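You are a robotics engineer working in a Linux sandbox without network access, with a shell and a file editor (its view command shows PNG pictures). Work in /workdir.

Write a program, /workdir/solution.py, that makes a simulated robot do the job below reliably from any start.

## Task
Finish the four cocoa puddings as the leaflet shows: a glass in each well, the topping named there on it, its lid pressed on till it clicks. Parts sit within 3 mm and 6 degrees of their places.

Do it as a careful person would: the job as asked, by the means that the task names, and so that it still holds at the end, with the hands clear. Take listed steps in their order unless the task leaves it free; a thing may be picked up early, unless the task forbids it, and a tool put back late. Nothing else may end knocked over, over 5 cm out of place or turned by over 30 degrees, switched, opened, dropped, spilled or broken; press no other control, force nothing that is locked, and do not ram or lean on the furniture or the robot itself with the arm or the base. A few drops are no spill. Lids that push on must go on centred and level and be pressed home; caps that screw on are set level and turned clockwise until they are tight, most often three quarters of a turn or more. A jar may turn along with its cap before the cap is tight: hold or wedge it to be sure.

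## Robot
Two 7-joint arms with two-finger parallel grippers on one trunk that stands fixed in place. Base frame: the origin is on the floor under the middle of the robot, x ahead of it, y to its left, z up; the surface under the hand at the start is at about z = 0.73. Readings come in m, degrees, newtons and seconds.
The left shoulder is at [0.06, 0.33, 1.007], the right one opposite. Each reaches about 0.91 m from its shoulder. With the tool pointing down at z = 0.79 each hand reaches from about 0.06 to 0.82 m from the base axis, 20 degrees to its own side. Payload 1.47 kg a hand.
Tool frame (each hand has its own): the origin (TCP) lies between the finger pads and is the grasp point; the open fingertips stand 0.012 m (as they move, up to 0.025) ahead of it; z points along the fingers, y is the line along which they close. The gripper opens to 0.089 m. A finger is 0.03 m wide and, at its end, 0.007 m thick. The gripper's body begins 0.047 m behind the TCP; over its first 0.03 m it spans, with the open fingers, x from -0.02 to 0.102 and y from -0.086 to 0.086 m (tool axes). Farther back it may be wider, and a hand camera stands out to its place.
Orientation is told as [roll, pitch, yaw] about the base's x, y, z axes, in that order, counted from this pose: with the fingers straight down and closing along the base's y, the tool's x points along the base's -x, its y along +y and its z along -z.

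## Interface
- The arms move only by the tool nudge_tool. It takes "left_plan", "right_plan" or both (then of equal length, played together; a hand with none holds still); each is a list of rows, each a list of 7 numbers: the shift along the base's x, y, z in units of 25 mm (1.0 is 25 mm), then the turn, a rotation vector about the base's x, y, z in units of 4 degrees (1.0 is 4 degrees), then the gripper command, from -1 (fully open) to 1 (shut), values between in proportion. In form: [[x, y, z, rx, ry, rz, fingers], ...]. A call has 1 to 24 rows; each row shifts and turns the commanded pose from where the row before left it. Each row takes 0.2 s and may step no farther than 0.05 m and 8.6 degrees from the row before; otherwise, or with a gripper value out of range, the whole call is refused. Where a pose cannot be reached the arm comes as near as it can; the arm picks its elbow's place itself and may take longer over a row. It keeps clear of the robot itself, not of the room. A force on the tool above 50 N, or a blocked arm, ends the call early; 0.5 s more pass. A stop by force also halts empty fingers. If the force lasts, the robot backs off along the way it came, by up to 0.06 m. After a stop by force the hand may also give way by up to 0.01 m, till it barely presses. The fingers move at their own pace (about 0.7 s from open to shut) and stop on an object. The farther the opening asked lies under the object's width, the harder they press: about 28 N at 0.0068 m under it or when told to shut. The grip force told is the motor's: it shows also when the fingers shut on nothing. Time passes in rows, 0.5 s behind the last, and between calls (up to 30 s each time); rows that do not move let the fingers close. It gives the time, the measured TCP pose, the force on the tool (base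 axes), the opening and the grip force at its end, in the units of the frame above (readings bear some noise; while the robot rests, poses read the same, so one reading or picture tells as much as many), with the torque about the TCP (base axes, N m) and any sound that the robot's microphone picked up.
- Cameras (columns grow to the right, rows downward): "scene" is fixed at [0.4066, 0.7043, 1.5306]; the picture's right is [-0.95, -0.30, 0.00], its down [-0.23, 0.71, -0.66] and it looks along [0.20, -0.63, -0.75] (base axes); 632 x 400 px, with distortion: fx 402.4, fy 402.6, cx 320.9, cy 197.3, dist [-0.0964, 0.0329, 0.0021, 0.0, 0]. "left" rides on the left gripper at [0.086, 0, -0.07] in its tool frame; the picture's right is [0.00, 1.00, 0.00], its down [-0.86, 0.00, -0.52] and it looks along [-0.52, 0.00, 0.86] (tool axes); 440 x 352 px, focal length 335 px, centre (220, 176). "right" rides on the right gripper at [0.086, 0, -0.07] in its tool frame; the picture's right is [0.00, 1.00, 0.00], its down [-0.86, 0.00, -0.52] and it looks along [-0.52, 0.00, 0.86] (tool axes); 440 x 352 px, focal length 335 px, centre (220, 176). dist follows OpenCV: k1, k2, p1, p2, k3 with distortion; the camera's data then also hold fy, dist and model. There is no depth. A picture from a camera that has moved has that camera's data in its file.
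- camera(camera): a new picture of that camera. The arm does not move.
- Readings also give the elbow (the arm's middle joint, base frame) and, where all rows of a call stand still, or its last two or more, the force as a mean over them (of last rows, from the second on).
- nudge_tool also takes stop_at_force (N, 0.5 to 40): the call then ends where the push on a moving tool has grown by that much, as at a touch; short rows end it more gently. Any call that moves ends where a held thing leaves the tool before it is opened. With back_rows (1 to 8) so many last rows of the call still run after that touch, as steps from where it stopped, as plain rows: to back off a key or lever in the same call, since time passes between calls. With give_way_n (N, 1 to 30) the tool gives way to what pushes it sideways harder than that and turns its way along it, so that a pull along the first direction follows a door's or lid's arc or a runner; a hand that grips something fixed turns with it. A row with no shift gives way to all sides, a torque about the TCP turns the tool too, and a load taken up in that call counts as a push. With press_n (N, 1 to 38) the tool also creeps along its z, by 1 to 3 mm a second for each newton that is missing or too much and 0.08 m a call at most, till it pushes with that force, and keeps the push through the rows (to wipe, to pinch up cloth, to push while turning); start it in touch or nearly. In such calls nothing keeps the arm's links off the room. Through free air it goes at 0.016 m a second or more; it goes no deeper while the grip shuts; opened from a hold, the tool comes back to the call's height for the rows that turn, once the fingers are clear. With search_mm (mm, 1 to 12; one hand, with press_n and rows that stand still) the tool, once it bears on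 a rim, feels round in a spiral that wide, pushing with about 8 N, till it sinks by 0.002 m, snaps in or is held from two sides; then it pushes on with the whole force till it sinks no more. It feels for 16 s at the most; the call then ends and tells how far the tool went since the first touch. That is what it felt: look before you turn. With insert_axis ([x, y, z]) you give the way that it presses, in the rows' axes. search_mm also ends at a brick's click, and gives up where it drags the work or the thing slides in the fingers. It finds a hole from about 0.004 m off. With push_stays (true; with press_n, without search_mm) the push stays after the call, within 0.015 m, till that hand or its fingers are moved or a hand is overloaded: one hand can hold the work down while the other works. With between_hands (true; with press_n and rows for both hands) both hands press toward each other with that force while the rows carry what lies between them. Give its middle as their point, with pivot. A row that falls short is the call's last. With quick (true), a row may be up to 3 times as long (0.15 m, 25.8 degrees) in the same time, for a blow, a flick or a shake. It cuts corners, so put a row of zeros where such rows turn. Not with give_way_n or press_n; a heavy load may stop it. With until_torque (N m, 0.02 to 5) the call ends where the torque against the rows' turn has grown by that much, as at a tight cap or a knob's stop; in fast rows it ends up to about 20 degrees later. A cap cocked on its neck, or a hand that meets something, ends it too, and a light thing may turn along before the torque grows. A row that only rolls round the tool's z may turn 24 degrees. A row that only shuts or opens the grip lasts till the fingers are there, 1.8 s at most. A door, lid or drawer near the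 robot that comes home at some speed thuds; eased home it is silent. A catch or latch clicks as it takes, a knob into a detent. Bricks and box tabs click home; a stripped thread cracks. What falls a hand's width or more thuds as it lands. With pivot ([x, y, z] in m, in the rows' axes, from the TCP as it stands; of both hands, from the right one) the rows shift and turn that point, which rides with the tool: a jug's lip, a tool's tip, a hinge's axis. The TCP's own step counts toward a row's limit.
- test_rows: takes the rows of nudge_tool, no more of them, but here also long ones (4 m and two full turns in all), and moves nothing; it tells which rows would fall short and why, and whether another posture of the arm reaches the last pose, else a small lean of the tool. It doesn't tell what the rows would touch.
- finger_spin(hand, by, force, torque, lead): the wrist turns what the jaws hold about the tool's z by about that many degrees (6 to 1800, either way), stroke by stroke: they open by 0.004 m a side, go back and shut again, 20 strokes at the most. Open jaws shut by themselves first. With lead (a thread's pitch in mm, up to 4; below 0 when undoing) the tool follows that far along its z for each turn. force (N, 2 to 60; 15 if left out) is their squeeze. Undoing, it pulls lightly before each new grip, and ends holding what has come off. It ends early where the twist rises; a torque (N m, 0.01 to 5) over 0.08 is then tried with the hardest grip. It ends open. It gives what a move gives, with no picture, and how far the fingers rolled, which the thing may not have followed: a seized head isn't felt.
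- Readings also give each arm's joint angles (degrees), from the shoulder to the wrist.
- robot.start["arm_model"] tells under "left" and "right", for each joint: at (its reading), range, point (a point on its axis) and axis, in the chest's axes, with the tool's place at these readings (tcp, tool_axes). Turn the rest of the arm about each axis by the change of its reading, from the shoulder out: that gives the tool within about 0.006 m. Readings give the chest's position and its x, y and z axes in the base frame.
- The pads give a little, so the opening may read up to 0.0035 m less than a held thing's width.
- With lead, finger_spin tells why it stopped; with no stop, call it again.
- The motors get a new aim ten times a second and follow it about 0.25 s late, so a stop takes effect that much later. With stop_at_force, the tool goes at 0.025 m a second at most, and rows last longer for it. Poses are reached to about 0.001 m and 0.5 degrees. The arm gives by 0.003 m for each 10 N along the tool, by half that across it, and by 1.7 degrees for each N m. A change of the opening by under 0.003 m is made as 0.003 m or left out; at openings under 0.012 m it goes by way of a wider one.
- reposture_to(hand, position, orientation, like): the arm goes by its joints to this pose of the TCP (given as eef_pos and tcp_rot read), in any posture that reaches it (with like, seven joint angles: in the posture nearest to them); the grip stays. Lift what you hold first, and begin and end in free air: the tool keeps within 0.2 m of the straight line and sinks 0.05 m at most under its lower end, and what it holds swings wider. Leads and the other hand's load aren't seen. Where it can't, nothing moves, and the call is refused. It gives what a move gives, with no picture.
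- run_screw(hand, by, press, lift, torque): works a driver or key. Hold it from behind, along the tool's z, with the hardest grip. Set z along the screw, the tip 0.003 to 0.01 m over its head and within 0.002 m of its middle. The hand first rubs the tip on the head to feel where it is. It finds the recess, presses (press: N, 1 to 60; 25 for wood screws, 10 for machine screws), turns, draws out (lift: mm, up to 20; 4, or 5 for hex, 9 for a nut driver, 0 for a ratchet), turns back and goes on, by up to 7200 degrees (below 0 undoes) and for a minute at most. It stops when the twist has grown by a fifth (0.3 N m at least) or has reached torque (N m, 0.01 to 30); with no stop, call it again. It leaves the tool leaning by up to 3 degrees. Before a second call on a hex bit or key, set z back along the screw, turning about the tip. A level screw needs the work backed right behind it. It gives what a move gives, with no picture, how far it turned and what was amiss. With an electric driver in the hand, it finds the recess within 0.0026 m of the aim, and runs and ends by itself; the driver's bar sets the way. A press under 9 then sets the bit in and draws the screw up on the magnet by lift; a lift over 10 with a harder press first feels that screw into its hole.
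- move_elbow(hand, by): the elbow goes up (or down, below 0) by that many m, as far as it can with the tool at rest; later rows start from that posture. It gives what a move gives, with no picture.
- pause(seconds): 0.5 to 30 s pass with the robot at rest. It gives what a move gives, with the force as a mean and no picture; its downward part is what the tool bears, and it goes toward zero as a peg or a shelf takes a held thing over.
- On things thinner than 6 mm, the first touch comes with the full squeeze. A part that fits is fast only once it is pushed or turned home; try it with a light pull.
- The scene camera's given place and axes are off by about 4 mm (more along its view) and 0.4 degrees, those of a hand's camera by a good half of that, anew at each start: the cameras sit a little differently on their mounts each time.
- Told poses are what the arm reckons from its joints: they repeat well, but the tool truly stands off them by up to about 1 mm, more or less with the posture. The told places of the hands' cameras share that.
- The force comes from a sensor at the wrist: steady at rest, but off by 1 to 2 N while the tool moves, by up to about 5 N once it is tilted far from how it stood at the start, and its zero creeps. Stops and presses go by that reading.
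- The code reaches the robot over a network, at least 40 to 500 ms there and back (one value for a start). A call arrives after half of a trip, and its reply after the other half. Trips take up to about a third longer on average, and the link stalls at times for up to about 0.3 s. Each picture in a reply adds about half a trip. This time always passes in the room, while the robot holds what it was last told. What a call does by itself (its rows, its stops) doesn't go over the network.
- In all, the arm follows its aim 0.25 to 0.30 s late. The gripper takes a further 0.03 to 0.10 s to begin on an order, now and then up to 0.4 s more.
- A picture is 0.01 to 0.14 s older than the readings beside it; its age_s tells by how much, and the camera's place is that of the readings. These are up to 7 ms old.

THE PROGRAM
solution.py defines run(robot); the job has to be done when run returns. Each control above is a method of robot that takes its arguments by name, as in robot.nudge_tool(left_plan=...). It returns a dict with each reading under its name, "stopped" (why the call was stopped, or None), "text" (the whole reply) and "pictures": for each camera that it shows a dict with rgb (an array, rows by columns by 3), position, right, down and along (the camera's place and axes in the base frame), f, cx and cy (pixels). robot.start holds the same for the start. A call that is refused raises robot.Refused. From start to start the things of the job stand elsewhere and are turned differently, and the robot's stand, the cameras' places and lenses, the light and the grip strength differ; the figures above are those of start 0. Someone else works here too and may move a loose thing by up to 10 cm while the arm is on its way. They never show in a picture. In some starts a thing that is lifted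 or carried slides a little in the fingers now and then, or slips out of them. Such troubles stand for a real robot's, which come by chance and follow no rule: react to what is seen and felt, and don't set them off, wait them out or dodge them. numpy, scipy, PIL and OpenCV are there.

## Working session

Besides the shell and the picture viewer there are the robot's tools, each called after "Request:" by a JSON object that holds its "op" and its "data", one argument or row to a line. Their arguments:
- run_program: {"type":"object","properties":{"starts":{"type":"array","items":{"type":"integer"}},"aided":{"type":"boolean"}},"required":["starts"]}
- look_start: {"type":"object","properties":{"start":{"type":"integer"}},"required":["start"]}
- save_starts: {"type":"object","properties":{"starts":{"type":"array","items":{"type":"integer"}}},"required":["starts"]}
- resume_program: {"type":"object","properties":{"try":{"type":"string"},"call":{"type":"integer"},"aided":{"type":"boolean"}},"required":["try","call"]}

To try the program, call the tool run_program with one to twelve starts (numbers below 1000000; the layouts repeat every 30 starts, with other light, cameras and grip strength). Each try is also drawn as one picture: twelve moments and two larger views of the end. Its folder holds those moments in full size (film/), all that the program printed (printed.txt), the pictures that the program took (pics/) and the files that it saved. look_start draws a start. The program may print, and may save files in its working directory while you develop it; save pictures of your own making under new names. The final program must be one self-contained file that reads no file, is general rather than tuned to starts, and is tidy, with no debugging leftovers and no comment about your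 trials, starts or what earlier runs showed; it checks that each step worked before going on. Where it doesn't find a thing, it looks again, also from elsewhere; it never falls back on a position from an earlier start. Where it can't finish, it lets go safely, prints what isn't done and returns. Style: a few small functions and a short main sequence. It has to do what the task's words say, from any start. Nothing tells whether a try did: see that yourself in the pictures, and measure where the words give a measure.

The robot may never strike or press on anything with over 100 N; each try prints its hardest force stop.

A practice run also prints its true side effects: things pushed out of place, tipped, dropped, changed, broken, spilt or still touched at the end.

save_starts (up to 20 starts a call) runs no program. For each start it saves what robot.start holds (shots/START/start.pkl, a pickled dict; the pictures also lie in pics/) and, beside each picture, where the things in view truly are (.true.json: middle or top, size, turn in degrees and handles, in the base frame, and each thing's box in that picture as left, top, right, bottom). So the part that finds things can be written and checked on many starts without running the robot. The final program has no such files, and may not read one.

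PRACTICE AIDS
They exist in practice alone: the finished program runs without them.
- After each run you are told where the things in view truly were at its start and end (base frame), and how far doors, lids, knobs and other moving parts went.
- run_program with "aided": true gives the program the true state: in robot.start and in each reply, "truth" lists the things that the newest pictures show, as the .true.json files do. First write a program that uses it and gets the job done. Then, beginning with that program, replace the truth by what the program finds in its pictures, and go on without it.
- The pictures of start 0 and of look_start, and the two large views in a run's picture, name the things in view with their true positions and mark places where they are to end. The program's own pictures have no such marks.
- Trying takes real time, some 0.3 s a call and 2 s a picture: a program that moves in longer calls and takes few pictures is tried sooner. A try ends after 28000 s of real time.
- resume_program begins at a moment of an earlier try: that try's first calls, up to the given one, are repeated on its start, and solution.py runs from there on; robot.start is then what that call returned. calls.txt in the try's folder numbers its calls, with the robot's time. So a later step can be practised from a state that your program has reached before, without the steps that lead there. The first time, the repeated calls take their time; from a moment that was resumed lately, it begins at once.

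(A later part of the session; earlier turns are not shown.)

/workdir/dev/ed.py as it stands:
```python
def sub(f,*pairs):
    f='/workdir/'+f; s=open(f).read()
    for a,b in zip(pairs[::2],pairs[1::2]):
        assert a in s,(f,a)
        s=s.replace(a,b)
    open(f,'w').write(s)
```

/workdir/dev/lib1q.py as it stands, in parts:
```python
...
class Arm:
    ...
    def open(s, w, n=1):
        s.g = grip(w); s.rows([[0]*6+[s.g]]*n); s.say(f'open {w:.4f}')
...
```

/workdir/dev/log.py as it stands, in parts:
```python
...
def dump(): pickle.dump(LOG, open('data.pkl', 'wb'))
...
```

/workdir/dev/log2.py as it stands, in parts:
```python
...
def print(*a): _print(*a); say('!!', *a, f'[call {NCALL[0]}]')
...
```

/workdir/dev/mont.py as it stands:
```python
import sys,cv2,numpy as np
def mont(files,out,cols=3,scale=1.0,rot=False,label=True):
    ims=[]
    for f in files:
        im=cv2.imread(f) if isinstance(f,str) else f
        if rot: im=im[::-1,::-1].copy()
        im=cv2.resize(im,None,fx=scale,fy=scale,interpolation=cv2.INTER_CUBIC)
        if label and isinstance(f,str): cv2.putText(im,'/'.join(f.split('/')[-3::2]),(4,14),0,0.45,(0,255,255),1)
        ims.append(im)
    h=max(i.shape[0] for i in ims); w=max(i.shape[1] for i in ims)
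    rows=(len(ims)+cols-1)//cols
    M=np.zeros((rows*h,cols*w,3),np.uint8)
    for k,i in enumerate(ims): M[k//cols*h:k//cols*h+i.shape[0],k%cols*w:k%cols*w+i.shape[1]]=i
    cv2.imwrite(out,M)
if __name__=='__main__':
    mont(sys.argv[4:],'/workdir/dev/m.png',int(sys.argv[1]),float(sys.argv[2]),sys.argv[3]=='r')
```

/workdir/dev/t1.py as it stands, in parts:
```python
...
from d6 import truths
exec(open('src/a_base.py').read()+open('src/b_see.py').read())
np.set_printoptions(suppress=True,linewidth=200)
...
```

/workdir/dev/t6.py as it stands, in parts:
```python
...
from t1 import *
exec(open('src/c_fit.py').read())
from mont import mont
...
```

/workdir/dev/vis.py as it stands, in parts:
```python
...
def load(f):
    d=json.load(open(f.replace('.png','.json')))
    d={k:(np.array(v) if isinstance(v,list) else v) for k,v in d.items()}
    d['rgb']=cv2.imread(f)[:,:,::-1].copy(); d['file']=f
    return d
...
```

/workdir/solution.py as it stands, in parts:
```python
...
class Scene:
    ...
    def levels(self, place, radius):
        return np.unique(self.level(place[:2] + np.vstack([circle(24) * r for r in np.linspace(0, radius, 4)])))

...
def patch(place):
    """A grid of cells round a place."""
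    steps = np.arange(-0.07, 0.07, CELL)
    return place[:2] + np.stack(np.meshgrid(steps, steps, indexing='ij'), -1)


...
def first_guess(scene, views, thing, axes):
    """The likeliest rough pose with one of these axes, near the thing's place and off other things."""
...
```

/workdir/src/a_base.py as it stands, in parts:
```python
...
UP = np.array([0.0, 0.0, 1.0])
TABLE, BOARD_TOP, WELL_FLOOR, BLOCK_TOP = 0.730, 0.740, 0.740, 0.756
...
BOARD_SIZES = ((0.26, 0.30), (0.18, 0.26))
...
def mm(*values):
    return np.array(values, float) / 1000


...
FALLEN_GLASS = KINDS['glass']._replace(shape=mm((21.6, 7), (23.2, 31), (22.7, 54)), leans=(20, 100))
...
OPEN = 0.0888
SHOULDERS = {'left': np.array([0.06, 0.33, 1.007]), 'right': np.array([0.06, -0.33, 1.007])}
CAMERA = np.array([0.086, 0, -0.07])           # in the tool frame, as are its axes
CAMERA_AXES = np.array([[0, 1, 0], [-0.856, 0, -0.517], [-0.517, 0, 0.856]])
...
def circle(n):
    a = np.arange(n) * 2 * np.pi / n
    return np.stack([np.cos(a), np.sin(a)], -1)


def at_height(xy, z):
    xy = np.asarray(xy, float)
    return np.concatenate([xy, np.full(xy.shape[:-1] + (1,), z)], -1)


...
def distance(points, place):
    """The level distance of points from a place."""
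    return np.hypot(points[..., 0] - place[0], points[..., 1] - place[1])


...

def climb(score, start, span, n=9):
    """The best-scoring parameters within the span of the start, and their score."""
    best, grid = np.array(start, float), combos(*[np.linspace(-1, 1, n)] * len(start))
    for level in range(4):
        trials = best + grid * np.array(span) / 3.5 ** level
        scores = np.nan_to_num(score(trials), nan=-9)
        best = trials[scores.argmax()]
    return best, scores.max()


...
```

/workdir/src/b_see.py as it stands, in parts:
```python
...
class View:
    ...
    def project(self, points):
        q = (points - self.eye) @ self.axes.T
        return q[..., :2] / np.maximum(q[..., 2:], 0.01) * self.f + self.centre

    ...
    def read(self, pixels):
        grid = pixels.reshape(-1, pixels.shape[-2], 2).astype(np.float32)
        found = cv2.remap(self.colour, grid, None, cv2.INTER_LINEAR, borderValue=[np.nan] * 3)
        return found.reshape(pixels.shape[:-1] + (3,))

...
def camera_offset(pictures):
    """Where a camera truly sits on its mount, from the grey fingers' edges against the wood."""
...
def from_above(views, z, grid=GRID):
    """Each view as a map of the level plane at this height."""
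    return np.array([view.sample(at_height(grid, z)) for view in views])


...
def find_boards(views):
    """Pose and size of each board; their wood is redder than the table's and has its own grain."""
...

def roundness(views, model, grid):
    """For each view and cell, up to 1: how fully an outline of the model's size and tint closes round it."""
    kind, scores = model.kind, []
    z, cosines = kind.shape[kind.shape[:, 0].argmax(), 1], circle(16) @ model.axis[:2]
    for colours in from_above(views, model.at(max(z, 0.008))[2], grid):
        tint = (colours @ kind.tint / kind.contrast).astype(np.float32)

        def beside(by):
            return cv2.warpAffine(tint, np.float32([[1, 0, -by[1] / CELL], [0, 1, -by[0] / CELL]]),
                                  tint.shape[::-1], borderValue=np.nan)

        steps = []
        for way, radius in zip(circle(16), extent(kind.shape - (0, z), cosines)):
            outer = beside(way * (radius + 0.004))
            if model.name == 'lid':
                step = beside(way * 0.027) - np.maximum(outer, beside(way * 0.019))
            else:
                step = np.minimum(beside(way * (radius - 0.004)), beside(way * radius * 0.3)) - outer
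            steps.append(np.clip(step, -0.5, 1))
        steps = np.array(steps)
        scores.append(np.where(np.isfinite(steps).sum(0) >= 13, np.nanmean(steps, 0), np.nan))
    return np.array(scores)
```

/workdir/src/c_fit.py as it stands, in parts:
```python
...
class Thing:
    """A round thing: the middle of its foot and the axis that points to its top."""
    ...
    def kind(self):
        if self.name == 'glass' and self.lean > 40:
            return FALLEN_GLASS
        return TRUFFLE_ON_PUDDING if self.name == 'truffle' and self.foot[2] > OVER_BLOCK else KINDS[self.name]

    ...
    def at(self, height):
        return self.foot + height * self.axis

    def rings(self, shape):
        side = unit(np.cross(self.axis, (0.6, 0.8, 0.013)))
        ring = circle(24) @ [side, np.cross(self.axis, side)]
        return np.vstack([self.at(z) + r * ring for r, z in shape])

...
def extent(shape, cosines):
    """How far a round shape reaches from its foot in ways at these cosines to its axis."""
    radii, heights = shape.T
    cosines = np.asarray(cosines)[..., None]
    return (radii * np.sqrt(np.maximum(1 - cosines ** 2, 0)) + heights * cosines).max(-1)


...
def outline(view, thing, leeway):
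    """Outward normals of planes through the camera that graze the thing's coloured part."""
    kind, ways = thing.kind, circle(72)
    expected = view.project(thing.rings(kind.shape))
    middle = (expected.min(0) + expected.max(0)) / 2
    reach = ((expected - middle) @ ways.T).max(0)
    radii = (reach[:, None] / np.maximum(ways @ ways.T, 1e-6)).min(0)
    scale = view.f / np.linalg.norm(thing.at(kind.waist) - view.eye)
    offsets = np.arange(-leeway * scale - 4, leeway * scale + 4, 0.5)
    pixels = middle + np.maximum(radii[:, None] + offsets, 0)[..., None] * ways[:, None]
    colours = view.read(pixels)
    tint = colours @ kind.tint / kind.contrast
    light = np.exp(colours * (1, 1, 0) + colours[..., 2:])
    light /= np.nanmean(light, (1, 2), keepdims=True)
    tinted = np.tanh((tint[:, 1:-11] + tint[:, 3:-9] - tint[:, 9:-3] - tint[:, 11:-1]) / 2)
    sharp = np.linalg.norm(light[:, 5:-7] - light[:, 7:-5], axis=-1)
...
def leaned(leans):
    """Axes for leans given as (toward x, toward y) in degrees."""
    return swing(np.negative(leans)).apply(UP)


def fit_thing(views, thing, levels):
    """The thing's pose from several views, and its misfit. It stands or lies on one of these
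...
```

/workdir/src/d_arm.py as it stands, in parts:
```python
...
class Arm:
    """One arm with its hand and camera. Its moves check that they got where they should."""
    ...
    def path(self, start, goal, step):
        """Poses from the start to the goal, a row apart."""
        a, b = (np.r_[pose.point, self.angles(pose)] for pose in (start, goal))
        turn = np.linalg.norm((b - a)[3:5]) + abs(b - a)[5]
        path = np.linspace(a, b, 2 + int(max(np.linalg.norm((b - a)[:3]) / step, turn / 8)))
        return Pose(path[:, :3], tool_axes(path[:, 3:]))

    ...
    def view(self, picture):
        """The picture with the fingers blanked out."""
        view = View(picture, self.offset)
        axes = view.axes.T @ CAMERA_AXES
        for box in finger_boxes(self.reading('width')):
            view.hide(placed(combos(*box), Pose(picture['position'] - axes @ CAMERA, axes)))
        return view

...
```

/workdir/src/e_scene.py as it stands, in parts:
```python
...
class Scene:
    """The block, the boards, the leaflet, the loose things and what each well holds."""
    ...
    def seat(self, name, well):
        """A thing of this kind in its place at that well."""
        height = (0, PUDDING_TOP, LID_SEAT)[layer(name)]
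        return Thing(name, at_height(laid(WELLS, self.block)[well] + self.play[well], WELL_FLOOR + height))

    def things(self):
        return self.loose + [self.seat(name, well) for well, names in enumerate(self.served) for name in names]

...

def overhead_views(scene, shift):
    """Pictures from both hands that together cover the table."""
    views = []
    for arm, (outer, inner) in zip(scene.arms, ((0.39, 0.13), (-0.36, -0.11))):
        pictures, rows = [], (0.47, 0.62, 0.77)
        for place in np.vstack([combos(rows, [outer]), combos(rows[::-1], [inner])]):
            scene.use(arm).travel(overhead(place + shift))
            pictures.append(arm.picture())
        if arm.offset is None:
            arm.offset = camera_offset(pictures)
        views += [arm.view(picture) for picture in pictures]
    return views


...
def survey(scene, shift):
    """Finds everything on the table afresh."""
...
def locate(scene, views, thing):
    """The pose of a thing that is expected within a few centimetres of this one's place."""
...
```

View /workdir/dev/m1.png

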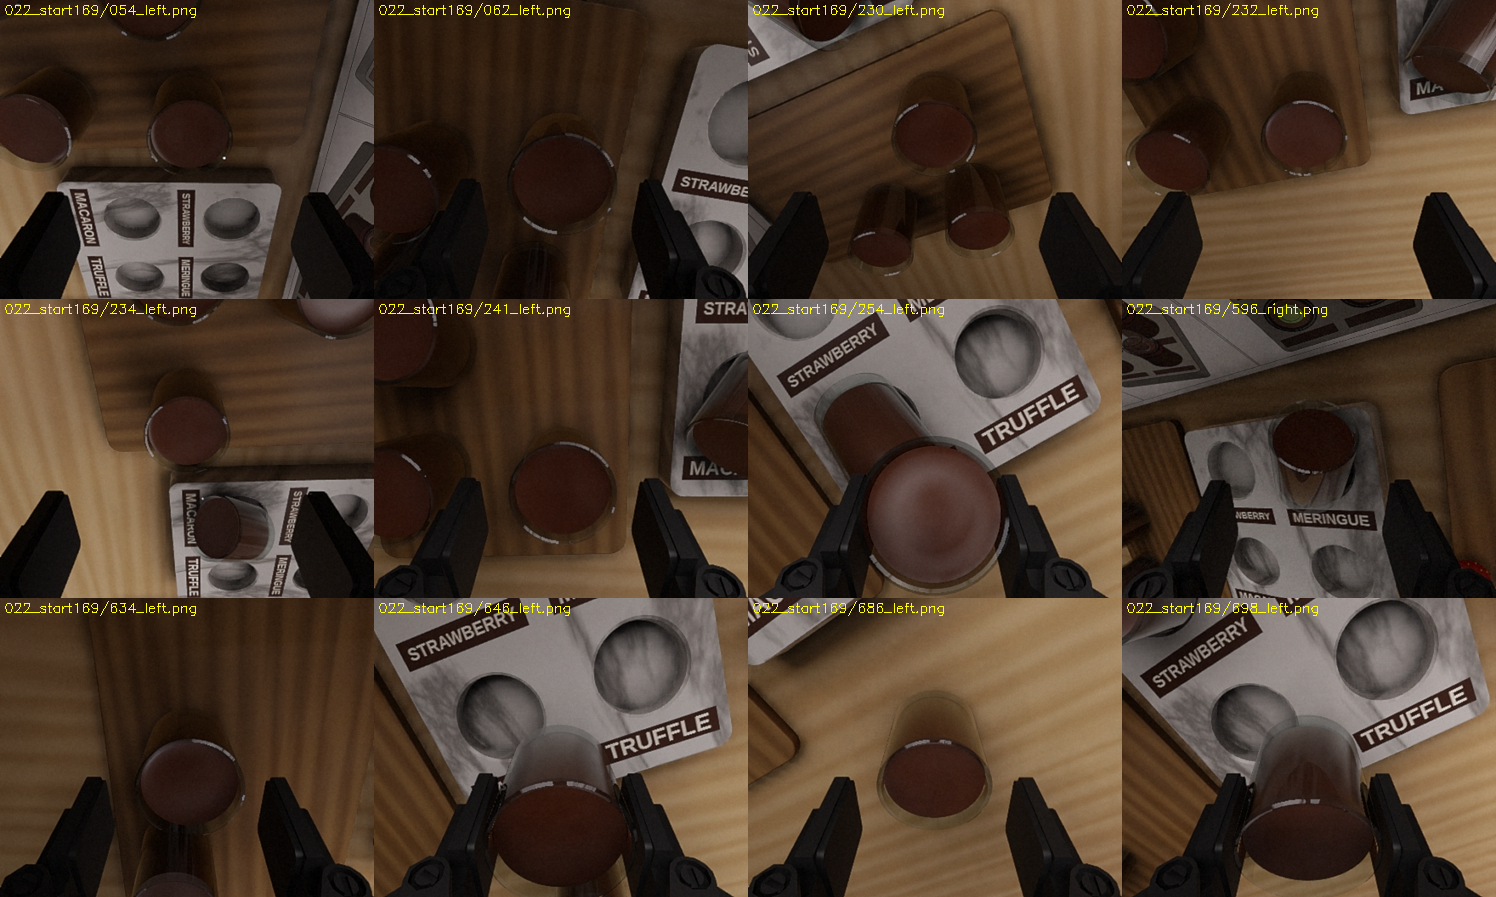

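```bash
mkdir -p /workdir/dev && cd /workdir && cat > dev/rp.py <<'EOF'
# offline replay helpers
import sys, json, glob, warnings, os, pickle
import numpy as np, cv2
warnings.simplefilter('ignore')
sys.path.insert(0, '/workdir/dev')
src = ''.join(open(f).read() for f in sorted(glob.glob('/workdir/src/*.py')))
exec(compile(src, 'sol', 'exec'), globals())
from mont import mont
np.set_printoptions(suppress=True, linewidth=200, precision=3)
def loadpic(run, n):
    f = glob.glob(f'/workdir/runs/{run}/pics/{n:03d}_[lr]*.png')[0]
    d = json.load(open(f[:-3] + 'json')); d = {k: np.array(v) if isinstance(v, list) else v for k, v in d.items()}
    d['rgb'] = cv2.imread(f)[..., ::-1].copy(); d['side'] = 'left' if 'left' in f else 'right'; d['n'] = n
    return d
def numbers(run):
    return sorted(int(os.path.basename(f).split('_')[0]) for f in glob.glob(f'/workdir/runs/{run}/pics/*_[lr]*.png') if not os.path.basename(f).startswith('000'))
class FakeRobot:
    start = {'left_width': OPEN, 'right_width': OPEN}
def mkscene(run):
    sc = Scene([Arm(FakeRobot, s) for s in SHOULDERS]); ns = numbers(run)[:12]
    for arm, part in zip(sc.arms, (ns[:6], ns[6:])): arm.offset = camera_offset([loadpic(run, n) for n in part])
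    return sc
def mkview(sc, pic, width=OPEN):
    arm = sc.arms[pic['side'] == 'right']; arm.reply = {f'{arm.side}_width': width}
    v = arm.view(pic); v.rgb = pic['rgb']; v.n = pic.get('n'); return v
def resurvey(sc, run, first):
    ns = numbers(run); i = ns.index(first)
    views = [mkview(sc, loadpic(run, n)) for n in ns[i:i + 12]]
    globals()['overhead_views'] = lambda *a: views
    survey(sc, 0)
def overlay(view, things, gain=1.8, half=90):
    im = np.clip(view.rgb[..., ::-1] * gain, 0, 255).astype(np.uint8); k = 2
    im = cv2.resize(im, None, fx=k, fy=k, interpolation=cv2.INTER_CUBIC)
    for t, col in zip(things, [(0, 255, 0), (255, 255, 0), (0, 255, 255), (255, 0, 255)]):
        for ring in t.kind.body if t.name != 'glass' else mm((26, 0), (26, 62), (24.2, 54)):
            p = (view.project(t.rings([ring])) + 0.5) * k - 0.5
            cv2.polylines(im, [(p * 16).round().astype(np.int32)], True, col, 1, cv2.LINE_AA, 4)
    c = (view.project(things[0].middle) * k).astype(int); h = half * k
    im = cv2.copyMakeBorder(im, h, h, h, h, cv2.BORDER_CONSTANT); c = np.clip(c, 0, (879, 703))
    im = im[c[1]:c[1] + 2 * h, c[0]:c[0] + 2 * h].copy()
    cv2.putText(im, str(view.n), (4, 14), 0, 0.45, (0, 255, 255), 1)
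    return im
EOF
cat > dev/y1.py <<'EOF'
exec(open('/workdir/dev/rp.py').read())
run = '022_start169'; sc = mkscene(run); ims = []; cases = []
ns = numbers(run)
for first, close, near in [(82, 114, 126), (145, 176, 187), (199, 269, 281), (298, 328, 338), (345, 374, 385), (405, 434, 445), (405, 472, 483), (504, 532, 543)]:
    resurvey(sc, run, first)
    print('survey', first, sc.block, [(t.foot * 1000).round() for t in sc.loose if t.name == 'glass'])
    i = ns.index(close); views = [mkview(sc, loadpic(run, n)) for n in ns[i:i + 3]]
    A = sum(np.eye(3) - np.outer(v.axes[2], v.axes[2]) for v in views)
    # where the tool axes meet
    zs = [v.axes.T @ CAMERA_AXES for v in views]; p = views[1].eye - zs[1] @ CAMERA; z = zs[1][:, 2]
    tgt = p + z * (0.80 - p[2]) / z[2]
    th = min([t for t in sc.loose if t.name == 'glass'], key=lambda t: distance(t.foot, tgt))
    if close == 269: th.foot = sc.seat('glass', 1).foot
    cases.append((copy.deepcopy(sc), views, th.foot.copy(), sc.loose.index(th), mkview(sc, loadpic(run, near), 0.064)))
    try:
        f = locate(sc, views, th)
    except Mishap as m:
        print('  ', m); continue
    print('  ', close, 'guess', th.foot, 'found', f.foot, f.axis, f'lean {f.lean:.0f}', DBG5)
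    ims += [overlay(v, [f]) for v in views + [cases[-1][-1]]]
pickle.dump(cases, open('/workdir/dev/cases169.pkl', 'wb'))
mont(ims, '/workdir/dev/m.png', 8, 0.55)
EOF
time python dev/y1.py
```

```text
survey 82 [  0.653   0.069 269.796] [array([572., 230., 740.]), array([570., 316., 740.]), array([652., 310., 740.]), array([636.,  96., 740.])]
   114 guess [0.636 0.096 0.74 ] found [0.61  0.119 0.76 ] [ 0.556 -0.584  0.592] lean 54 (np.float32(0.35263824), [np.float64(0.55), np.float64(0.99)])
survey 145 [  0.653   0.069 269.796] [array([572., 316., 740.]), array([572., 226., 740.]), array([652., 306., 740.]), array([590., 134., 756.])]
   176 guess [0.59  0.134 0.756] found [0.607 0.109 0.728] [0.178 0.188 0.966] lean 15 (np.float32(0.24101324), [np.float64(1.02), np.float64(1.03)])
survey 199 [  0.653   0.07  270.105] [array([572., 224., 740.]), array([570., 316., 740.]), array([648., 308., 740.])]
   269 guess [0.712 0.026 0.74 ] found [0.697 0.034 0.762] [ 0.786 -0.449  0.425] lean 65 (np.float32(0.41981027), [np.float64(1.07), np.float64(0.64)])
survey 298 [  0.653   0.069 269.918] [array([570., 314., 740.]), array([652., 308., 740.]), array([732.,  10., 740.]), array([614., 108., 740.])]
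   328 guess [0.732 0.01  0.74 ] found [0.756 0.009 0.738] [-0.612  0.204  0.764] lean 40 (np.float32(0.42755333), [np.float64(0.59), np.float64(0.73)])
survey 345 [  0.653   0.069 270.012] [array([574., 318., 740.]), array([650., 308., 740.]), array([628.,  78., 756.]), array([734.,  12., 740.])]
   374 guess [0.734 0.012 0.74 ] found [0.728 0.047 0.776] [-0.478 -0.725  0.496] lean 60 (np.float32(0.42844844), [np.float64(0.99), np.float64(0.91)])
survey 405 [  0.654   0.069 270.128] [array([652., 310., 740.]), array([570., 314., 740.]), array([732.,  10., 740.]), array([614., 110., 740.])]
   434 guess [0.614 0.11  0.74 ] found [0.612 0.127 0.762] [ 0.422 -0.774  0.472] lean 62 (np.float32(0.3841883), [np.float64(1.13), np.float64(0.71)])
survey 405 [  0.654   0.069 270.128] [array([652., 310., 740.]), array([570., 314., 740.]), array([732.,  10., 740.]), array([614., 110., 740.])]
   472 guess [0.732 0.01  0.74 ] found [0.731 0.051 0.781] [-0.526 -0.74   0.419] lean 65 (np.float32(0.41247424), [np.float64(1.05), np.float64(0.75)])
survey 504 [  0.653   0.069 269.837] [array([ 530., -242.,  740.]), array([570., 316., 740.]), array([652., 308., 740.]), array([732.,  -2., 756.])]
   532 guess [ 0.732 -0.002  0.756] found [0.749 0.021 0.743] [-0.384 -0.186  0.905] lean 25 (np.float32(0.3966988), [np.float64(0.94), np.float64(1.05)])
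real	2m58.221s
user	3m9.659s
sys	0m15.853s
```

View /workdir/dev/m.png

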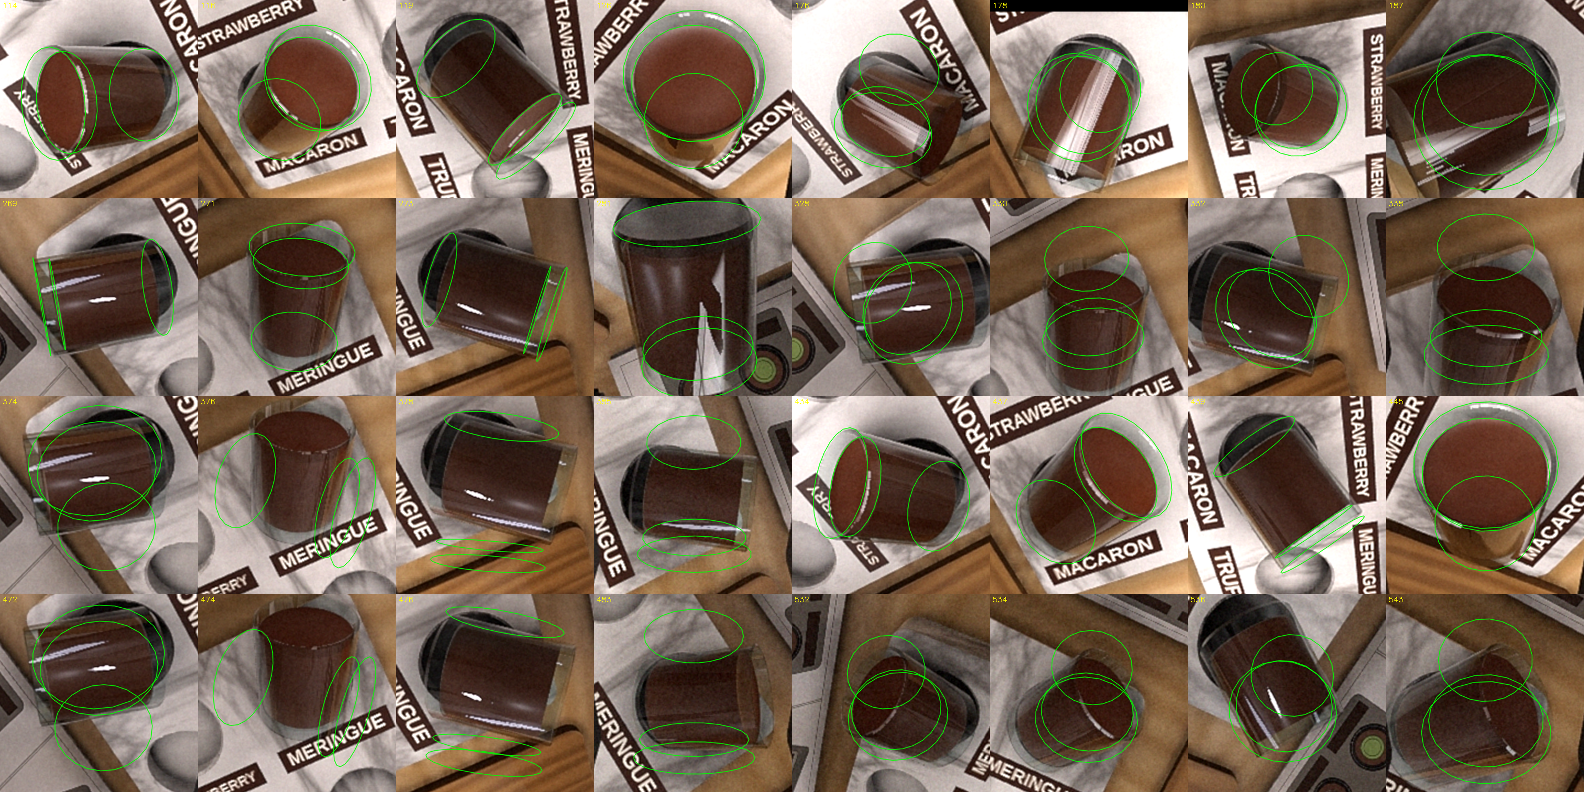

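```bash
cd /workdir && cat dev/ed.py; cat dev/drop.py; cat > dev/y2.py <<'EOF'
exec(open('/workdir/dev/rp.py').read())
for f in sorted(glob.glob('/workdir/runs/0[12]*/data.pkl')):
    L = pickle.load(open(f, 'rb'))
    if not isinstance(L, list) or not L or 'tag' not in L[0]: continue
    c = [i for i, l in enumerate(L) if l['tag'] == 'close' and l.get('name') == 'glass' and l.get('id') == i]
    out = []
    for i in c:
        tr = [t for t in L[i + 1]['truth'] if 'glass of' in t['name']] if i + 1 < len(L) else []
        if tr:
            t = min(tr, key=lambda t: distance(np.array(t['centre']), L[i]['foot'])); out.append(int(t['tilt']))
    print(f.split('/')[-2], len(c), [t for t in out if t > 3], end=' | ')
print(); print(t)
EOF
python dev/y2.py; nproc
```

```text
def sub(f,*pairs):
    f='/workdir/'+f; s=open(f).read()
    for a,b in zip(pairs[::2],pairs[1::2]):
        assert a in s,(f,a)
        s=s.replace(a,b)
    open(f,'w').write(s)

# ---- dev: injected drops
_move = Arm.move
DROP = dict(rng=None, seen=set(), p=0.4)
def _mv(self, goal, step=0.03, **o):
    if DROP['rng'] is None: DROP['rng'] = np.random.default_rng(int(self.robot.start['pictures']['left']['rgb'].sum()))
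    rng, t = DROP['rng'], self.load
    key = (t.name, ST.get('well')) if t else None
    if t and step == 0.02 and key not in DROP['seen']:
        DROP['seen'].add(key)
        if rng.random() < DROP['p']:
            points, axes = self.path(self.pose, goal, step)
            turns = Rotation.from_matrix(axes[1:] @ axes[:-1].transpose(0, 2, 1)).as_rotvec(degrees=True)
            steps = np.c_[np.diff(points, axis=0) / 0.025, turns / 4]
            k = int(rng.integers(0, len(steps)))
            self.load = None
            ops = np.where(np.arange(len(steps)) < k, self.opening, t.kind.width + 0.015)[:k + 3]
            self.nudge(steps[:k + 3], ops); self.opening = ops[-1]
            raise Mishap(f'DROPPED {t.name} row {k} of {len(steps)} at {points[min(k + 1, len(steps))].round(2)}')
    return _move(self, goal, step, **o)
Arm.move = _mv
wrap('serve', lambda sc, n, w: ST.update(well=int(w)))
010_start1 0 [] | 010_start13 0 [] | 010_start15 0 [] | 011_start30 0 [] | 011_start32 0 [] | 011_start33 0 [] | 011_start35 0 [] | 011_start36 0 [] | 011_start37 0 [] | 011_start38 0 [] | 011_start40 0 [] | 011_start47 0 [] | 011_start50 0 [] | 011_start51 0 [] | 011_start56 0 [] | 012_start63 0 [] | 012_start66 0 [] | 012_start70 0 [] | 012_start73 0 [] | 012_start75 0 [] | 012_start77 0 [] | 012_start80 0 [] | 012_start86 0 [] | 013_start18 29 [15, 50, 50, 20, 77, 77, 77, 77, 77, 77, 77, 78] | 014_start103 8 [] | 014_start18 8 [] | 014_start93 8 [] | 014_start97 8 [] | 015_start102 4 [90, 90] | 015_start109 4 [90] | 016_start120 8 [] | 016_start123 8 [] | 016_start133 11 [] | 016_start137 8 [] | 017_start126 8 [] | 017_start135 8 [] | 017_start141 8 [] | 017_start147 8 [] | 018_start124 11 [89] | 018_start128 10 [90] | 018_start131 14 [51, 90, 21] | 018_start142 10 [79] | 019_start142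 0 [] | 020_start128 0 [] | 020_start133 0 [] | 020_start142 0 [] | 
{'name': 'glass of cocoa pudding', 'centre': [0.578, 0.021, 0.771], 'size': [0.052, 0.052, 0.062], 'yaw': 131.0, 'tilt': 0, 'foot_top_z': [0.74, 0.802]}
2
```

```bash
cd /workdir && cp solution.py dev/solution_v022.py && cp -r src dev/src_v022 && cat > dev/y3.py <<'EOF'
# builds the glass test set
exec(open('/workdir/dev/rp.py').read())
def dec(l):
    p = dict(l['pic']); p['rgb'] = cv2.imdecode(p['rgb'], 1); p['side'] = l['hand']; return p
cases = []
for f in sys.argv[2:]:
    L = pickle.load(open(f, 'rb')); run = f.split('/')[-2]
    sc = Scene([Arm(FakeRobot, s) for s in SHOULDERS])
    for arm, part in zip(sc.arms, (L[:6], L[6:12])): arm.offset = camera_offset([dec(l) for l in part])
    T = {t['name']: t for l in L[:12] for t in l['truth']}
    pose = lambda t: np.array([*t['centre'][:2], t['yaw']])
    sc.block = pose(T['marble serving block'])
    sc.boards = [(pose(T['topping board']), BOARD_SIZES[0], BOARD_TOP), (pose(T['glass board']), BOARD_SIZES[1], BOARD_TOP)]
    views = [mkview(sc, dec(l)) for l in L[:12]]
    sc.boards = find_boards(views)
    for i, l in enumerate(L[:-2]):
        if l['tag'] == 'close' and l.get('name') == 'glass' and l.get('id') == i and L[i + 2].get('id') == i:
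            tr = [t for k in range(3) for t in L[i + k]['truth'] if 'glass of' in t['name']]
            if not tr: continue
            t = min(tr, key=lambda t: distance(np.array(t['centre']), l['foot']))
            if distance(np.array(t['centre']), l['foot']) > 0.04: continue
            s = copy.deepcopy(sc); th = Thing('glass', l['foot'], l['axis'])
            s.loose = [th] + [Thing('glass', np.array(u['centre']) - 0.031 * UP) for u in L[i + 1]['truth'] if 'glass of' in u['name'] and distance(np.array(u['centre']), t['centre']) > 0.01]
            cases.append(dict(id=f'{run}#{i}', scene=s, pics=[L[i + k] for k in range(3)], truth=t))
    print(run, len(cases), flush=True)
pickle.dump(cases, open(sys.argv[1], 'wb'))
EOF
time python dev/y3.py dev/gl1.pkl runs/01[3-8]*/data.pkl 2>&1 | tail -3
python - <<'EOF'
import sys; sys.path.insert(0,'/workdir/dev')
from ed import sub
sub('src/b_see.py',
'''def roundness(views, model, grid):
    """For each view and cell, up to 1: how fully an outline of the model's size and tint closes round it."""
    kind, scores = model.kind, []
    z, cosines = kind.shape[kind.shape[:, 0].argmax(), 1], circle(16) @ model.axis[:2]
    for colours in from_above(views, model.at(max(z, 0.008))[2], grid):
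        tint = (colours @ kind.tint / kind.contrast).astype(np.float32)
''',
'''def roundness(views, model, grid):
    """For each view and cell, up to 1: how fully an outline of the model's size and tint closes round it."""
    kind, scores = model.kind, []
    centre = model.at(max(kind.shape[kind.shape[:, 0].argmax(), 1], 0.008))
    corners = model.rings(kind.shape) - centre
    for view, colours in zip(views, from_above(views, centre[2], grid)):
        tint = (colours @ kind.tint / kind.contrast).astype(np.float32)
        ray = view.axes[2] if model.lean else UP
        radii = hull_radii(corners[:, :2] - corners[:, 2:] * ray[:2] / ray[2], circle(16))
''',
'''zip(circle(16), extent(kind.shape - (0, z), cosines)):''', '''zip(circle(16), radii):''')
sub('src/c_fit.py', '''    reach = ((expected - middle) @ ways.T).max(0)
    radii = (reach[:, None] / np.maximum(ways @ ways.T, 1e-6)).min(0)
''', '''    radii = hull_radii(expected - middle, ways)
''')
sub('src/a_base.py', '''def climb(score''', '''def hull_radii(points, ways):
    """How far the hull of flat points lies from the origin along each of these ways round it."""
    return ((points @ ways.T).max(0)[:, None] / np.maximum(ways @ ways.T, 1e-6)).min(0)


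def climb(score''')
EOF
cat > dev/y4.py <<'EOF'
exec(open('/workdir/dev/rp.py').read())
def dec(l):
    p = dict(l['pic']); p['rgb'] = cv2.imdecode(p['rgb'], 1); p['side'] = l['hand']; return p
def allcases(files):
    for f in files:
        for k, c in enumerate(pickle.load(open(f, 'rb'))):
            if isinstance(c, dict): yield c['id'], c['scene'], [mkview(c['scene'], dec(l)) for l in c['pics']], c['scene'].loose[0], c['truth']
            else:
                sc, views, foot, i, near = c; sc.loose[i].foot = foot
                yield f'169#{views[0].n}', sc, views, sc.loose[i], None
EOF
cat > dev/y5.py <<'EOF'
exec(open('/workdir/dev/y4.py').read())
import time
ims = []; n = 0
def post(views, t):
    g = at_height(np.zeros(2), 0)[:2] + patch(t.middle if t.kind is FALLEN_GLASS else t.at(0.054))
    return np.nanmean(roundness(views, t, g)[:, 35, 35])
for id, sc, views, th, tr in allcases(sys.argv[1:]):
    n += 1
    if tr and tr['tilt'] < 3 and n % 3: continue
    out = []; t0 = time.time()
    for axes in ([UP], leaned(np.vstack([circle(16) * 50, circle(16) * 68, circle(16)[:8] * 90]))):
        m = first_guess(sc, views, th, axes); s = DBG9
        try:
            f, mis = fit_thing(views, m, sc.levels(m.middle, th.radius + 0.005))
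            e = np.linalg.norm(f.middle - tr['centre']) * 1000 if tr else 0
            out.append(f'g{s:.2f} L{m.lean:.0f}>{f.lean:3.0f} mis {mis:.2f} post {post(views, f):.2f} e{e:3.0f}')
        except Mishap: out.append(f'g{s:.2f} fail'); f = m
    print(id[4:], 'T', tr and tr['tilt'], ' | '.join(out), flush=True)
    if not tr: ims += [overlay(v, [f]) for v in views]
if ims: mont(ims, '/workdir/dev/m.png', 6, 0.55)
EOF
time python dev/y5.py dev/cases169.pkl
```

```text
018_start128 156
018_start131 170
018_start142 180
114 T None g0.14 fail | g0.00 fail
176 T None g0.25 L0> 15 mis 1.02 post 0.22 e  0 | g0.31 L50>121 mis 0.82 post 0.31 e  0
269 T None g0.05 fail | g0.00 fail
328 T None g0.18 fail | g0.00 fail
374 T None g0.11 fail | g0.04 fail
434 T None g0.14 fail | g0.15 fail
472 T None g0.08 fail | g0.15 fail
532 T None g0.43 L0> 25 mis 0.94 post 0.31 e  0 | g0.55 L50>123 mis 0.84 post 0.49 e  0
real	1m44.124s
user	1m32.815s
sys	0m9.000s

real	0m8.534s
user	0m8.113s
sys	0m0.247s
```

View /workdir/dev/m.png

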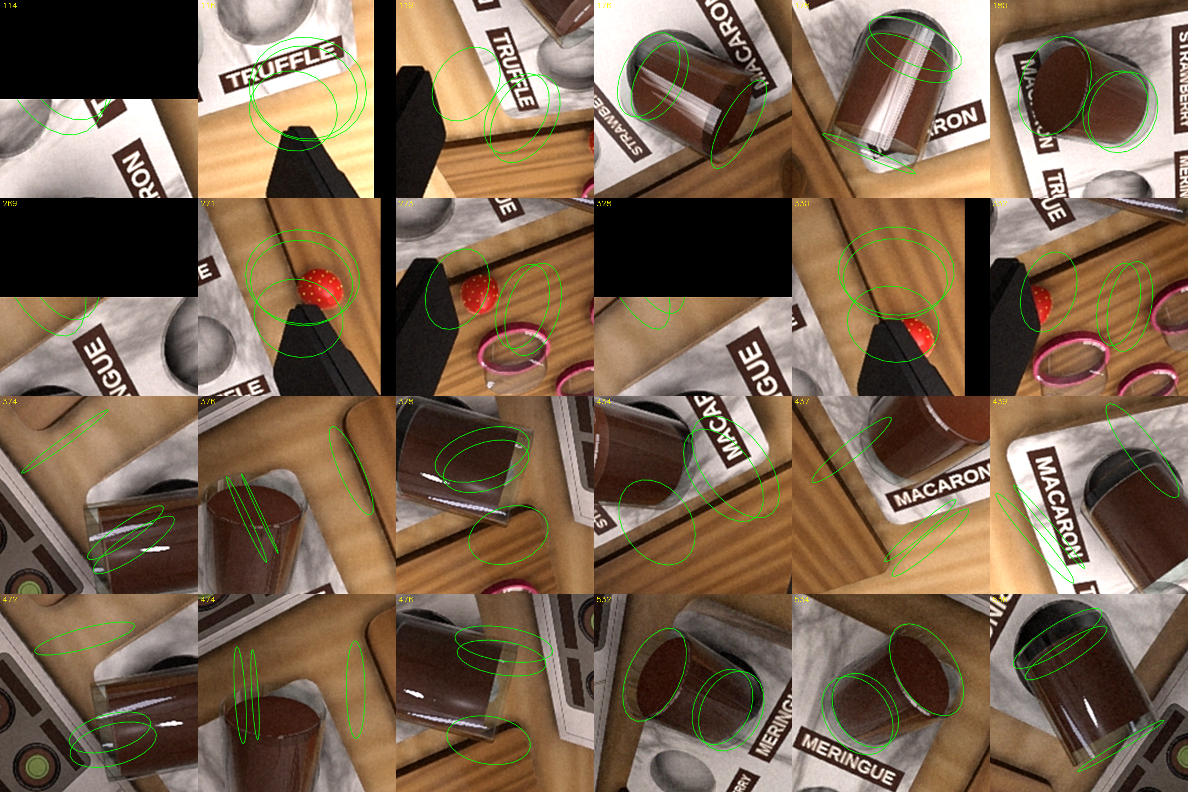

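```bash
cd /workdir && sed -i "s/yield f'169#{views\[0\].n}', sc, views,/yield f'169#{views[0].n}', sc, [mkview(sc, loadpic('022_start169', v.n)) for v in views],/" dev/y4.py && sed -i "s/            out.append(f'g{s:.2f} L{m.lean:.0f}>{f.lean:3.0f} mis {mis:.2f} post {post(views, f):.2f} e{e:3.0f}')/            out.append(f'g{s:.2f} L{m.lean:.0f}>{f.lean:3.0f} mis {mis:.2f} post {post(views, f):.2f} e{e:3.0f}')\n            if len(axes) > 1: right_way_round(copy.deepcopy(views), f); out.append(f'{DBG7[0]-DBG7[1]:.2f} {DBG7[2]-DBG7[3]:.2f}')/" dev/y5.py && python dev/y5.py dev/cases169.pkl dev/gl1.pkl
```

```text
114 T None g0.35 L0> 54 mis 0.55 post 0.43 e  0 | g0.42 L68> 55 mis 0.47 post 0.43 e  0 | -0.02 0.00
176 T None g0.25 L0> 15 mis 1.02 post 0.22 e  0 | g0.31 L50>121 mis 0.82 post 0.31 e  0 | -0.06 -0.02
269 T None g0.34 L0> 39 mis 1.07 post 0.30 e  0 | g0.54 L68>115 mis 0.67 post 0.58 e  0 | -0.11 -0.03
328 T None g0.38 L0> 40 mis 0.59 post 0.14 e  0 | g0.55 L68>116 mis 0.78 post 0.52 e  0 | -0.09 -0.02
374 T None g0.37 L0> 41 mis 0.99 post 0.36 e  0 | g0.55 L68>116 mis 0.68 post 0.53 e  0 | -0.10 -0.03
434 T None g0.25 L0> 35 mis 1.13 post 0.13 e  0 | g0.43 L68>120 mis 0.86 post 0.45 e  0 | -0.07 -0.02
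472 T None g0.38 L0> 39 mis 0.86 post 0.23 e  0 | g0.56 L68>115 mis 0.79 post 0.54 e  0 | -0.09 -0.04
532 T None g0.43 L0> 25 mis 0.94 post 0.31 e  0 | g0.55 L50>123 mis 0.84 post 0.49 e  0 | -0.09 -0.03
start18#12 T 0 g1.00 L0>  0 mis 0.18 post 0.99 e  1 | g0.64 L50>  0 mis 0.16 post 0.99 e  1 | 0.01 nan
start18#26 T 0 g0.84 L0>  0 mis 0.24 post 0.84 e  1 | g0.54 L50>  0 mis 0.22 post 0.84 e  1 | 0.01 nan
start18#34 T 15 g0.73 L0> 14 mis 0.25 post 0.84 e  2 | g0.49 L90> 20 mis 0.38 post 0.86 e  2 | -0.02 nan
start18#38 T 0 g0.99 L0>  0 mis 0.13 post 0.99 e  2 | g0.55 L50>  0 mis 0.13 post 0.99 e  2 | 0.01 nan
start18#51 T 0 g0.73 L0>  0 mis 0.42 post 0.72 e  1 | g0.46 L50>  0 mis 0.34 post 0.72 e  1 | 0.01 nan
start18#64 T 0 g1.00 L0>  0 mis 0.17 post 1.00 e  0 | g0.57 L50>  0 mis 0.15 post 1.00 e  0 | 0.01 nan
start18#69 T 50 g0.30 L0> 13 mis 1.36 post 0.26 e 11 | g0.41 L50> 53 mis 0.79 post 0.39 e  3 | -0.01 -0.08
start18#84 T 50 g0.32 L0> 24 mis 0.86 post 0.27 e 14 | g0.44 L50> 52 mis 0.68 post 0.44 e  4 | 0.01 -0.07
start18#88 T 0 g0.36 L0>  0 mis 0.16 post 0.99 e  1 | g0.47 L50>  0 mis 0.14 post 0.99 e  1 | 0.01 nan
start18#102 T 0 g0.80 L0>  0 mis 0.41 post 0.80 e  1 | g0.46 L50>  0 mis 0.42 post 0.80 e  1 | 0.00 nan
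start18#110 T 20 g0.39 L0> 17 mis 0.34 post 0.42 e  1 | g0.33 L68> 20 mis 0.39 post 0.42 e  1 | -0.00 nan
start18#129 T 77 g0.52 L0> 17 mis 1.12 post 0.52 e 10 | g0.73 L90>102 mis 0.42 post 0.75 e  1 | -0.03 -0.02
start18#133 T 77 g0.42 L0> 12 mis 1.18 post 0.38 e  3 | g0.77 L90>104 mis 0.39 post 0.75 e  1 | -0.05 -0.06
start18#148 T 77 g0.50 L0> 30 mis 1.08 post 0.48 e  6 | g0.74 L90>105 mis 0.38 post 0.75 e  2 | -0.04 -0.03
start18#152 T 77 g0.49 L0> 20 mis 0.98 post 0.54 e  3 | g0.75 L90>103 mis 0.38 post 0.71 e  2 | -0.03 -0.03
start18#156 T 77 g0.50 L0> 31 mis 1.20 post 0.50 e  7 | g0.75 L90>104 mis 0.36 post 0.71 e  2 | -0.04 -0.02
start18#160 T 77 g0.50 L0> 29 mis 1.10 post 0.51 e  7 | g0.77 L90>103 mis 0.44 post 0.72 e  2 | -0.04 -0.03
start18#164 T 78 g0.51 L0> 33 mis 0.91 post 0.50 e  7 | g0.76 L90>104 mis 0.39 post 0.69 e  2 | -0.03 -0.02
start103#50 T 0 g1.00 L0>  0 mis 0.16 post 1.00 e  2 | g0.65 L50>  0 mis 0.16 post 1.00 e  2 | 0.01 nan
start103#63 T 0 g0.72 L0>  0 mis 0.37 post 0.71 e  1 | g0.44 L50> 53 mis 1.11 post 0.34 e 25 | 0.01 -0.08
start18#12 T 0 g0.99 L0>  0 mis 0.11 post 1.00 e  1 | g0.61 L50>  0 mis 0.13 post 1.00 e  1 | 0.01 nan
start18#25 T 0 g0.74 L0>  0 mis 0.30 post 0.69 e  1 | g0.48 L50> 48 mis 0.83 post 0.45 e 29 | 0.01 -0.03
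start18#36 T 0 g1.00 L0>  0 mis 0.16 post 0.99 e  1 | g0.62 L50>  0 mis 0.12 post 0.99 e  1 | 0.02 nan
start93#17 T 0 g0.83 L0>  0 mis 0.23 post 0.82 e  2 | g0.49 L50>  0 mis 0.30 post 0.82 e  2 | 0.01 nan
start93#28 T 0 g0.98 L0>  0 mis 0.18 post 0.96 e  2 | g0.64 L50>  0 mis 0.18 post 0.96 e  2 | -0.00 nan
start93#41 T 0 g0.90 L0>  0 mis 0.42 post 0.92 e  2 | g0.49 L50>  0 mis 0.40 post 0.91 e  2 | 0.00 nan
start97#24 T 0 g1.00 L0>  0 mis 0.16 post 0.99 e  1 | g0.59 L50>  0 mis 0.19 post 0.99 e  1 | 0.00 nan
start97#37 T 0 g0.86 L0>  0 mis 0.24 post 0.86 e  0 | g0.53 L50>  0 mis 0.28 post 0.86 e  0 | 0.01 nan
start102#12 T 0 g1.00 L0>  0 mis 0.27 post 1.00 e  1 | g0.55 L50>  0 mis 0.24 post 1.00 e  1 | 0.01 nan
start102#41 T 90 g0.53 L0>  0 mis 1.31 post 0.52 e  6 | g0.63 L90> 89 mis 0.61 post 0.64 e  3 | -0.03 -0.06
start102#44 T 90 g0.49 L0>  0 mis 0.79 post 0.48 e  5 | g0.62 L68> 93 mis 0.33 post 0.56 e  3 | -0.07 -0.05
start109#20 T 0 g1.00 L0>  0 mis 0.26 post 1.00 e  1 | g0.60 L50>  0 mis 0.25 post 1.00 e  1 | 0.00 nan
start109#45 T 90 g0.51 L0>  0 mis 0.72 post 0.48 e  5 | g0.68 L90> 94 mis 0.46 post 0.73 e  3 | -0.02 -0.05
start120#17 T 0 g0.87 L0>  0 mis 0.32 post 0.87 e  2 | g0.48 L50> 59 mis 0.84 post 0.33 e  7 | -0.03 0.04
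start120#28 T 0 g0.98 L0>  0 mis 0.17 post 0.98 e  1 | g0.61 L50>  0 mis 0.15 post 0.98 e  1 | 0.01 nan
start120#41 T 0 g0.87 L0>  0 mis 0.42 post 0.87 e  1 | g0.51 L50>  0 mis 0.43 post 0.87 e  1 | 0.01 nan
start123#20 T 0 g0.98 L0>  0 mis 0.15 post 0.97 e  1 | g0.54 L50>  0 mis 0.13 post 0.97 e  1 | 0.01 nan
start123#33 T 0 g0.80 L0>  0 mis 0.27 post 0.79 e  1 | g0.48 L68> 41 mis 0.96 post 0.28 e 24 | 0.03 0.04
start133#12 T 0 g0.94 L0>  0 mis 0.39 post 0.94 e  1 | g0.57 L50>  0 mis 0.42 post 0.94 e  1 | 0.02 nan
start133#25 T 0 g0.71 L0>  0 mis 0.52 post 0.70 e  2 | g0.45 L50>  0 mis 0.47 post 0.70 e  2 | 0.01 nan
start133#37 T 0 g0.95 L0>  0 mis 0.19 post 0.94 e  1 | g0.45 L50>  0 mis 0.19 post 0.94 e  1 | 0.01 nan
start133#61 T 0 g0.99 L0>  0 mis 0.15 post 0.99 e  1 | g0.62 L50>  0 mis 0.14 post 0.99 e  1 | 0.02 nan
start137#17 T 0 g0.71 L0>  0 mis 0.31 post 0.70 e  1 | g0.44 L68> 50 mis 0.73 post 0.36 e 27 | 0.01 -0.01
start137#28 T 0 g0.93 L0>  0 mis 0.18 post 0.92 e  1 | g0.66 L50>  0 mis 0.25 post 0.92 e  1 | 0.01 nan
start137#41 T 0 g0.68 L0>  0 mis 0.43 post 0.68 e  1 | g0.43 L50> 49 mis 1.23 post 0.40 e 27 | -0.02 -0.01
start126#23 T 0 g1.00 L0>  0 mis 0.17 post 1.00 e  2 | g0.58 L50>  0 mis 0.17 post 1.00 e  2 | 0.00 nan
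start126#36 T 0 g0.86 L0>  0 mis 0.33 post 0.86 e  2 | g0.48 L50>  0 mis 0.30 post 0.87 e  2 | 0.00 nan
start135#15 T 0 g0.95 L0>  0 mis 0.17 post 0.94 e  2 | g0.57 L50>  0 mis 0.19 post 0.94 e  2 | 0.02 nan
start135#28 T 0 g0.77 L0>  0 mis 0.36 post 0.78 e  3 | g0.49 L68> 52 mis 1.18 post 0.46 e 24 | 0.01 0.06
start135#39 T 0 g0.94 L0>  0 mis 0.15 post 0.94 e  3 | g0.60 L50>  0 mis 0.16 post 0.94 e  3 | 0.00 nan
start141#20 T 0 g0.68 L0>  0 mis 0.50 post 0.64 e  1 | g0.51 L50>  0 mis 0.46 post 0.64 e  1 | 0.01 nan
start141#31 T 0 g0.99 L0>  0 mis 0.11 post 0.99 e  2 | g0.59 L50>  0 mis 0.12 post 0.99 e  2 | 0.01 nan
start141#44 T 0 g0.82 L0>  0 mis 0.37 post 0.81 e  3 | g0.46 L68> 53 mis 0.81 post 0.38 e 25 | -0.01 -0.00
start147#26 T 0 g1.00 L0>  0 mis 0.13 post 1.00 e  0 | g0.55 L50>  0 mis 0.10 post 1.00 e  0 | 0.01 nan
start147#39 T 0 g0.79 L0>  0 mis 0.31 post 0.77 e  0 | g0.48 L50>  0 mis 0.93 post 0.76 e  1 | -0.01 nan
start124#12 T 0 g0.99 L0>  0 mis 0.18 post 0.99 e  1 | g0.54 L50>  0 mis 0.16 post 0.99 e  1 | 0.00 nan
start124#28 T 89 g0.32 L0> 12 mis 0.70 post 0.35 e  3 | g0.51 L90> 89 mis 0.48 post 0.54 e  2 | -0.01 -0.10
start124#37 T 0 g0.85 L0>  0 mis 0.24 post 0.85 e  1 | g0.48 L50> 98 mis 0.66 post 0.39 e  5 | -0.03 -0.05
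start124#48 T 0 g0.99 L0>  0 mis 0.12 post 0.99 e  1 | g0.59 L50>  0 mis 0.13 post 0.99 e  1 | 0.01 nan
start124#72 T 0 g0.85 L0>  0 mis 0.27 post 0.83 e  1 | g0.49 L50>  0 mis 0.27 post 0.83 e  1 | 0.00 nan
start128#17 T 0 g0.81 L0>  0 mis 0.42 post 0.79 e  1 | g0.49 L50>  0 mis 0.45 post 0.79 e  1 | 0.00 nan
start128#36 T 90 g0.50 L0> 14 mis 1.18 post 0.45 e  5 | g0.66 L68> 89 mis 0.40 post 0.71 e  3 | -0.05 -0.07
start128#40 T 0 g0.98 L0>  0 mis 0.11 post 0.98 e  1 | g0.60 L50>  0 mis 0.12 post 0.98 e  1 | 0.01 nan
start128#53 T 0 g0.86 L0>  0 mis 0.51 post 0.86 e  0 | g0.48 L68>  0 mis 0.45 post 0.85 e  0 | -0.00 nan
start131#15 T 0 g0.96 L0>  0 mis 0.14 post 0.95 e  1 | g0.55 L50>  0 mis 0.13 post 0.95 e  1 | 0.01 nan
start131#31 T 51 g0.55 L0> 39 mis 0.67 post 0.57 e  2 | g0.63 L50> 49 mis 0.54 post 0.65 e  3 | -0.11 -0.03
start131#40 T 0 g0.92 L0>  0 mis 0.21 post 0.93 e  1 | g0.53 L50>  0 mis 0.22 post 0.93 e  1 | 0.00 nan
start131#59 T 90 g0.42 L0> 32 mis 1.03 post 0.36 e 10 | g0.56 L90> 92 mis 0.40 post 0.55 e  3 | -0.07 -0.08
start131#63 T 0 g0.97 L0>  0 mis 0.22 post 0.97 e  1 | g0.55 L50>  0 mis 0.27 post 0.97 e  1 | 0.01 nan
start131#87 T 21 g0.78 L0> 19 mis 0.43 post 0.86 e  1 | g0.59 L50> 20 mis 0.47 post 0.86 e  1 | 0.00 -0.06
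start131#99 T 0 g1.00 L0>  0 mis 0.18 post 1.00 e  0 | g0.60 L50>  0 mis 0.18 post 1.00 e  0 | 0.01 nan
start142#23 T 0 g0.85 L0>  0 mis 0.26 post 0.86 e  1 | g0.52 L50> 62 mis 0.86 post 0.31 e  7 | -0.03 0.03
start142#34 T 0 g0.99 L0>  0 mis 0.14 post 0.98 e  1 | g0.54 L50>  0 mis 0.13 post 0.98 e  1 | 0.00 nan
start142#58 T 79 g0.30 L0> 39 mis 1.11 post 0.20 e  9 | g0.44 L68> 80 mis 0.45 post 0.38 e  2 | 0.01 -0.14
```

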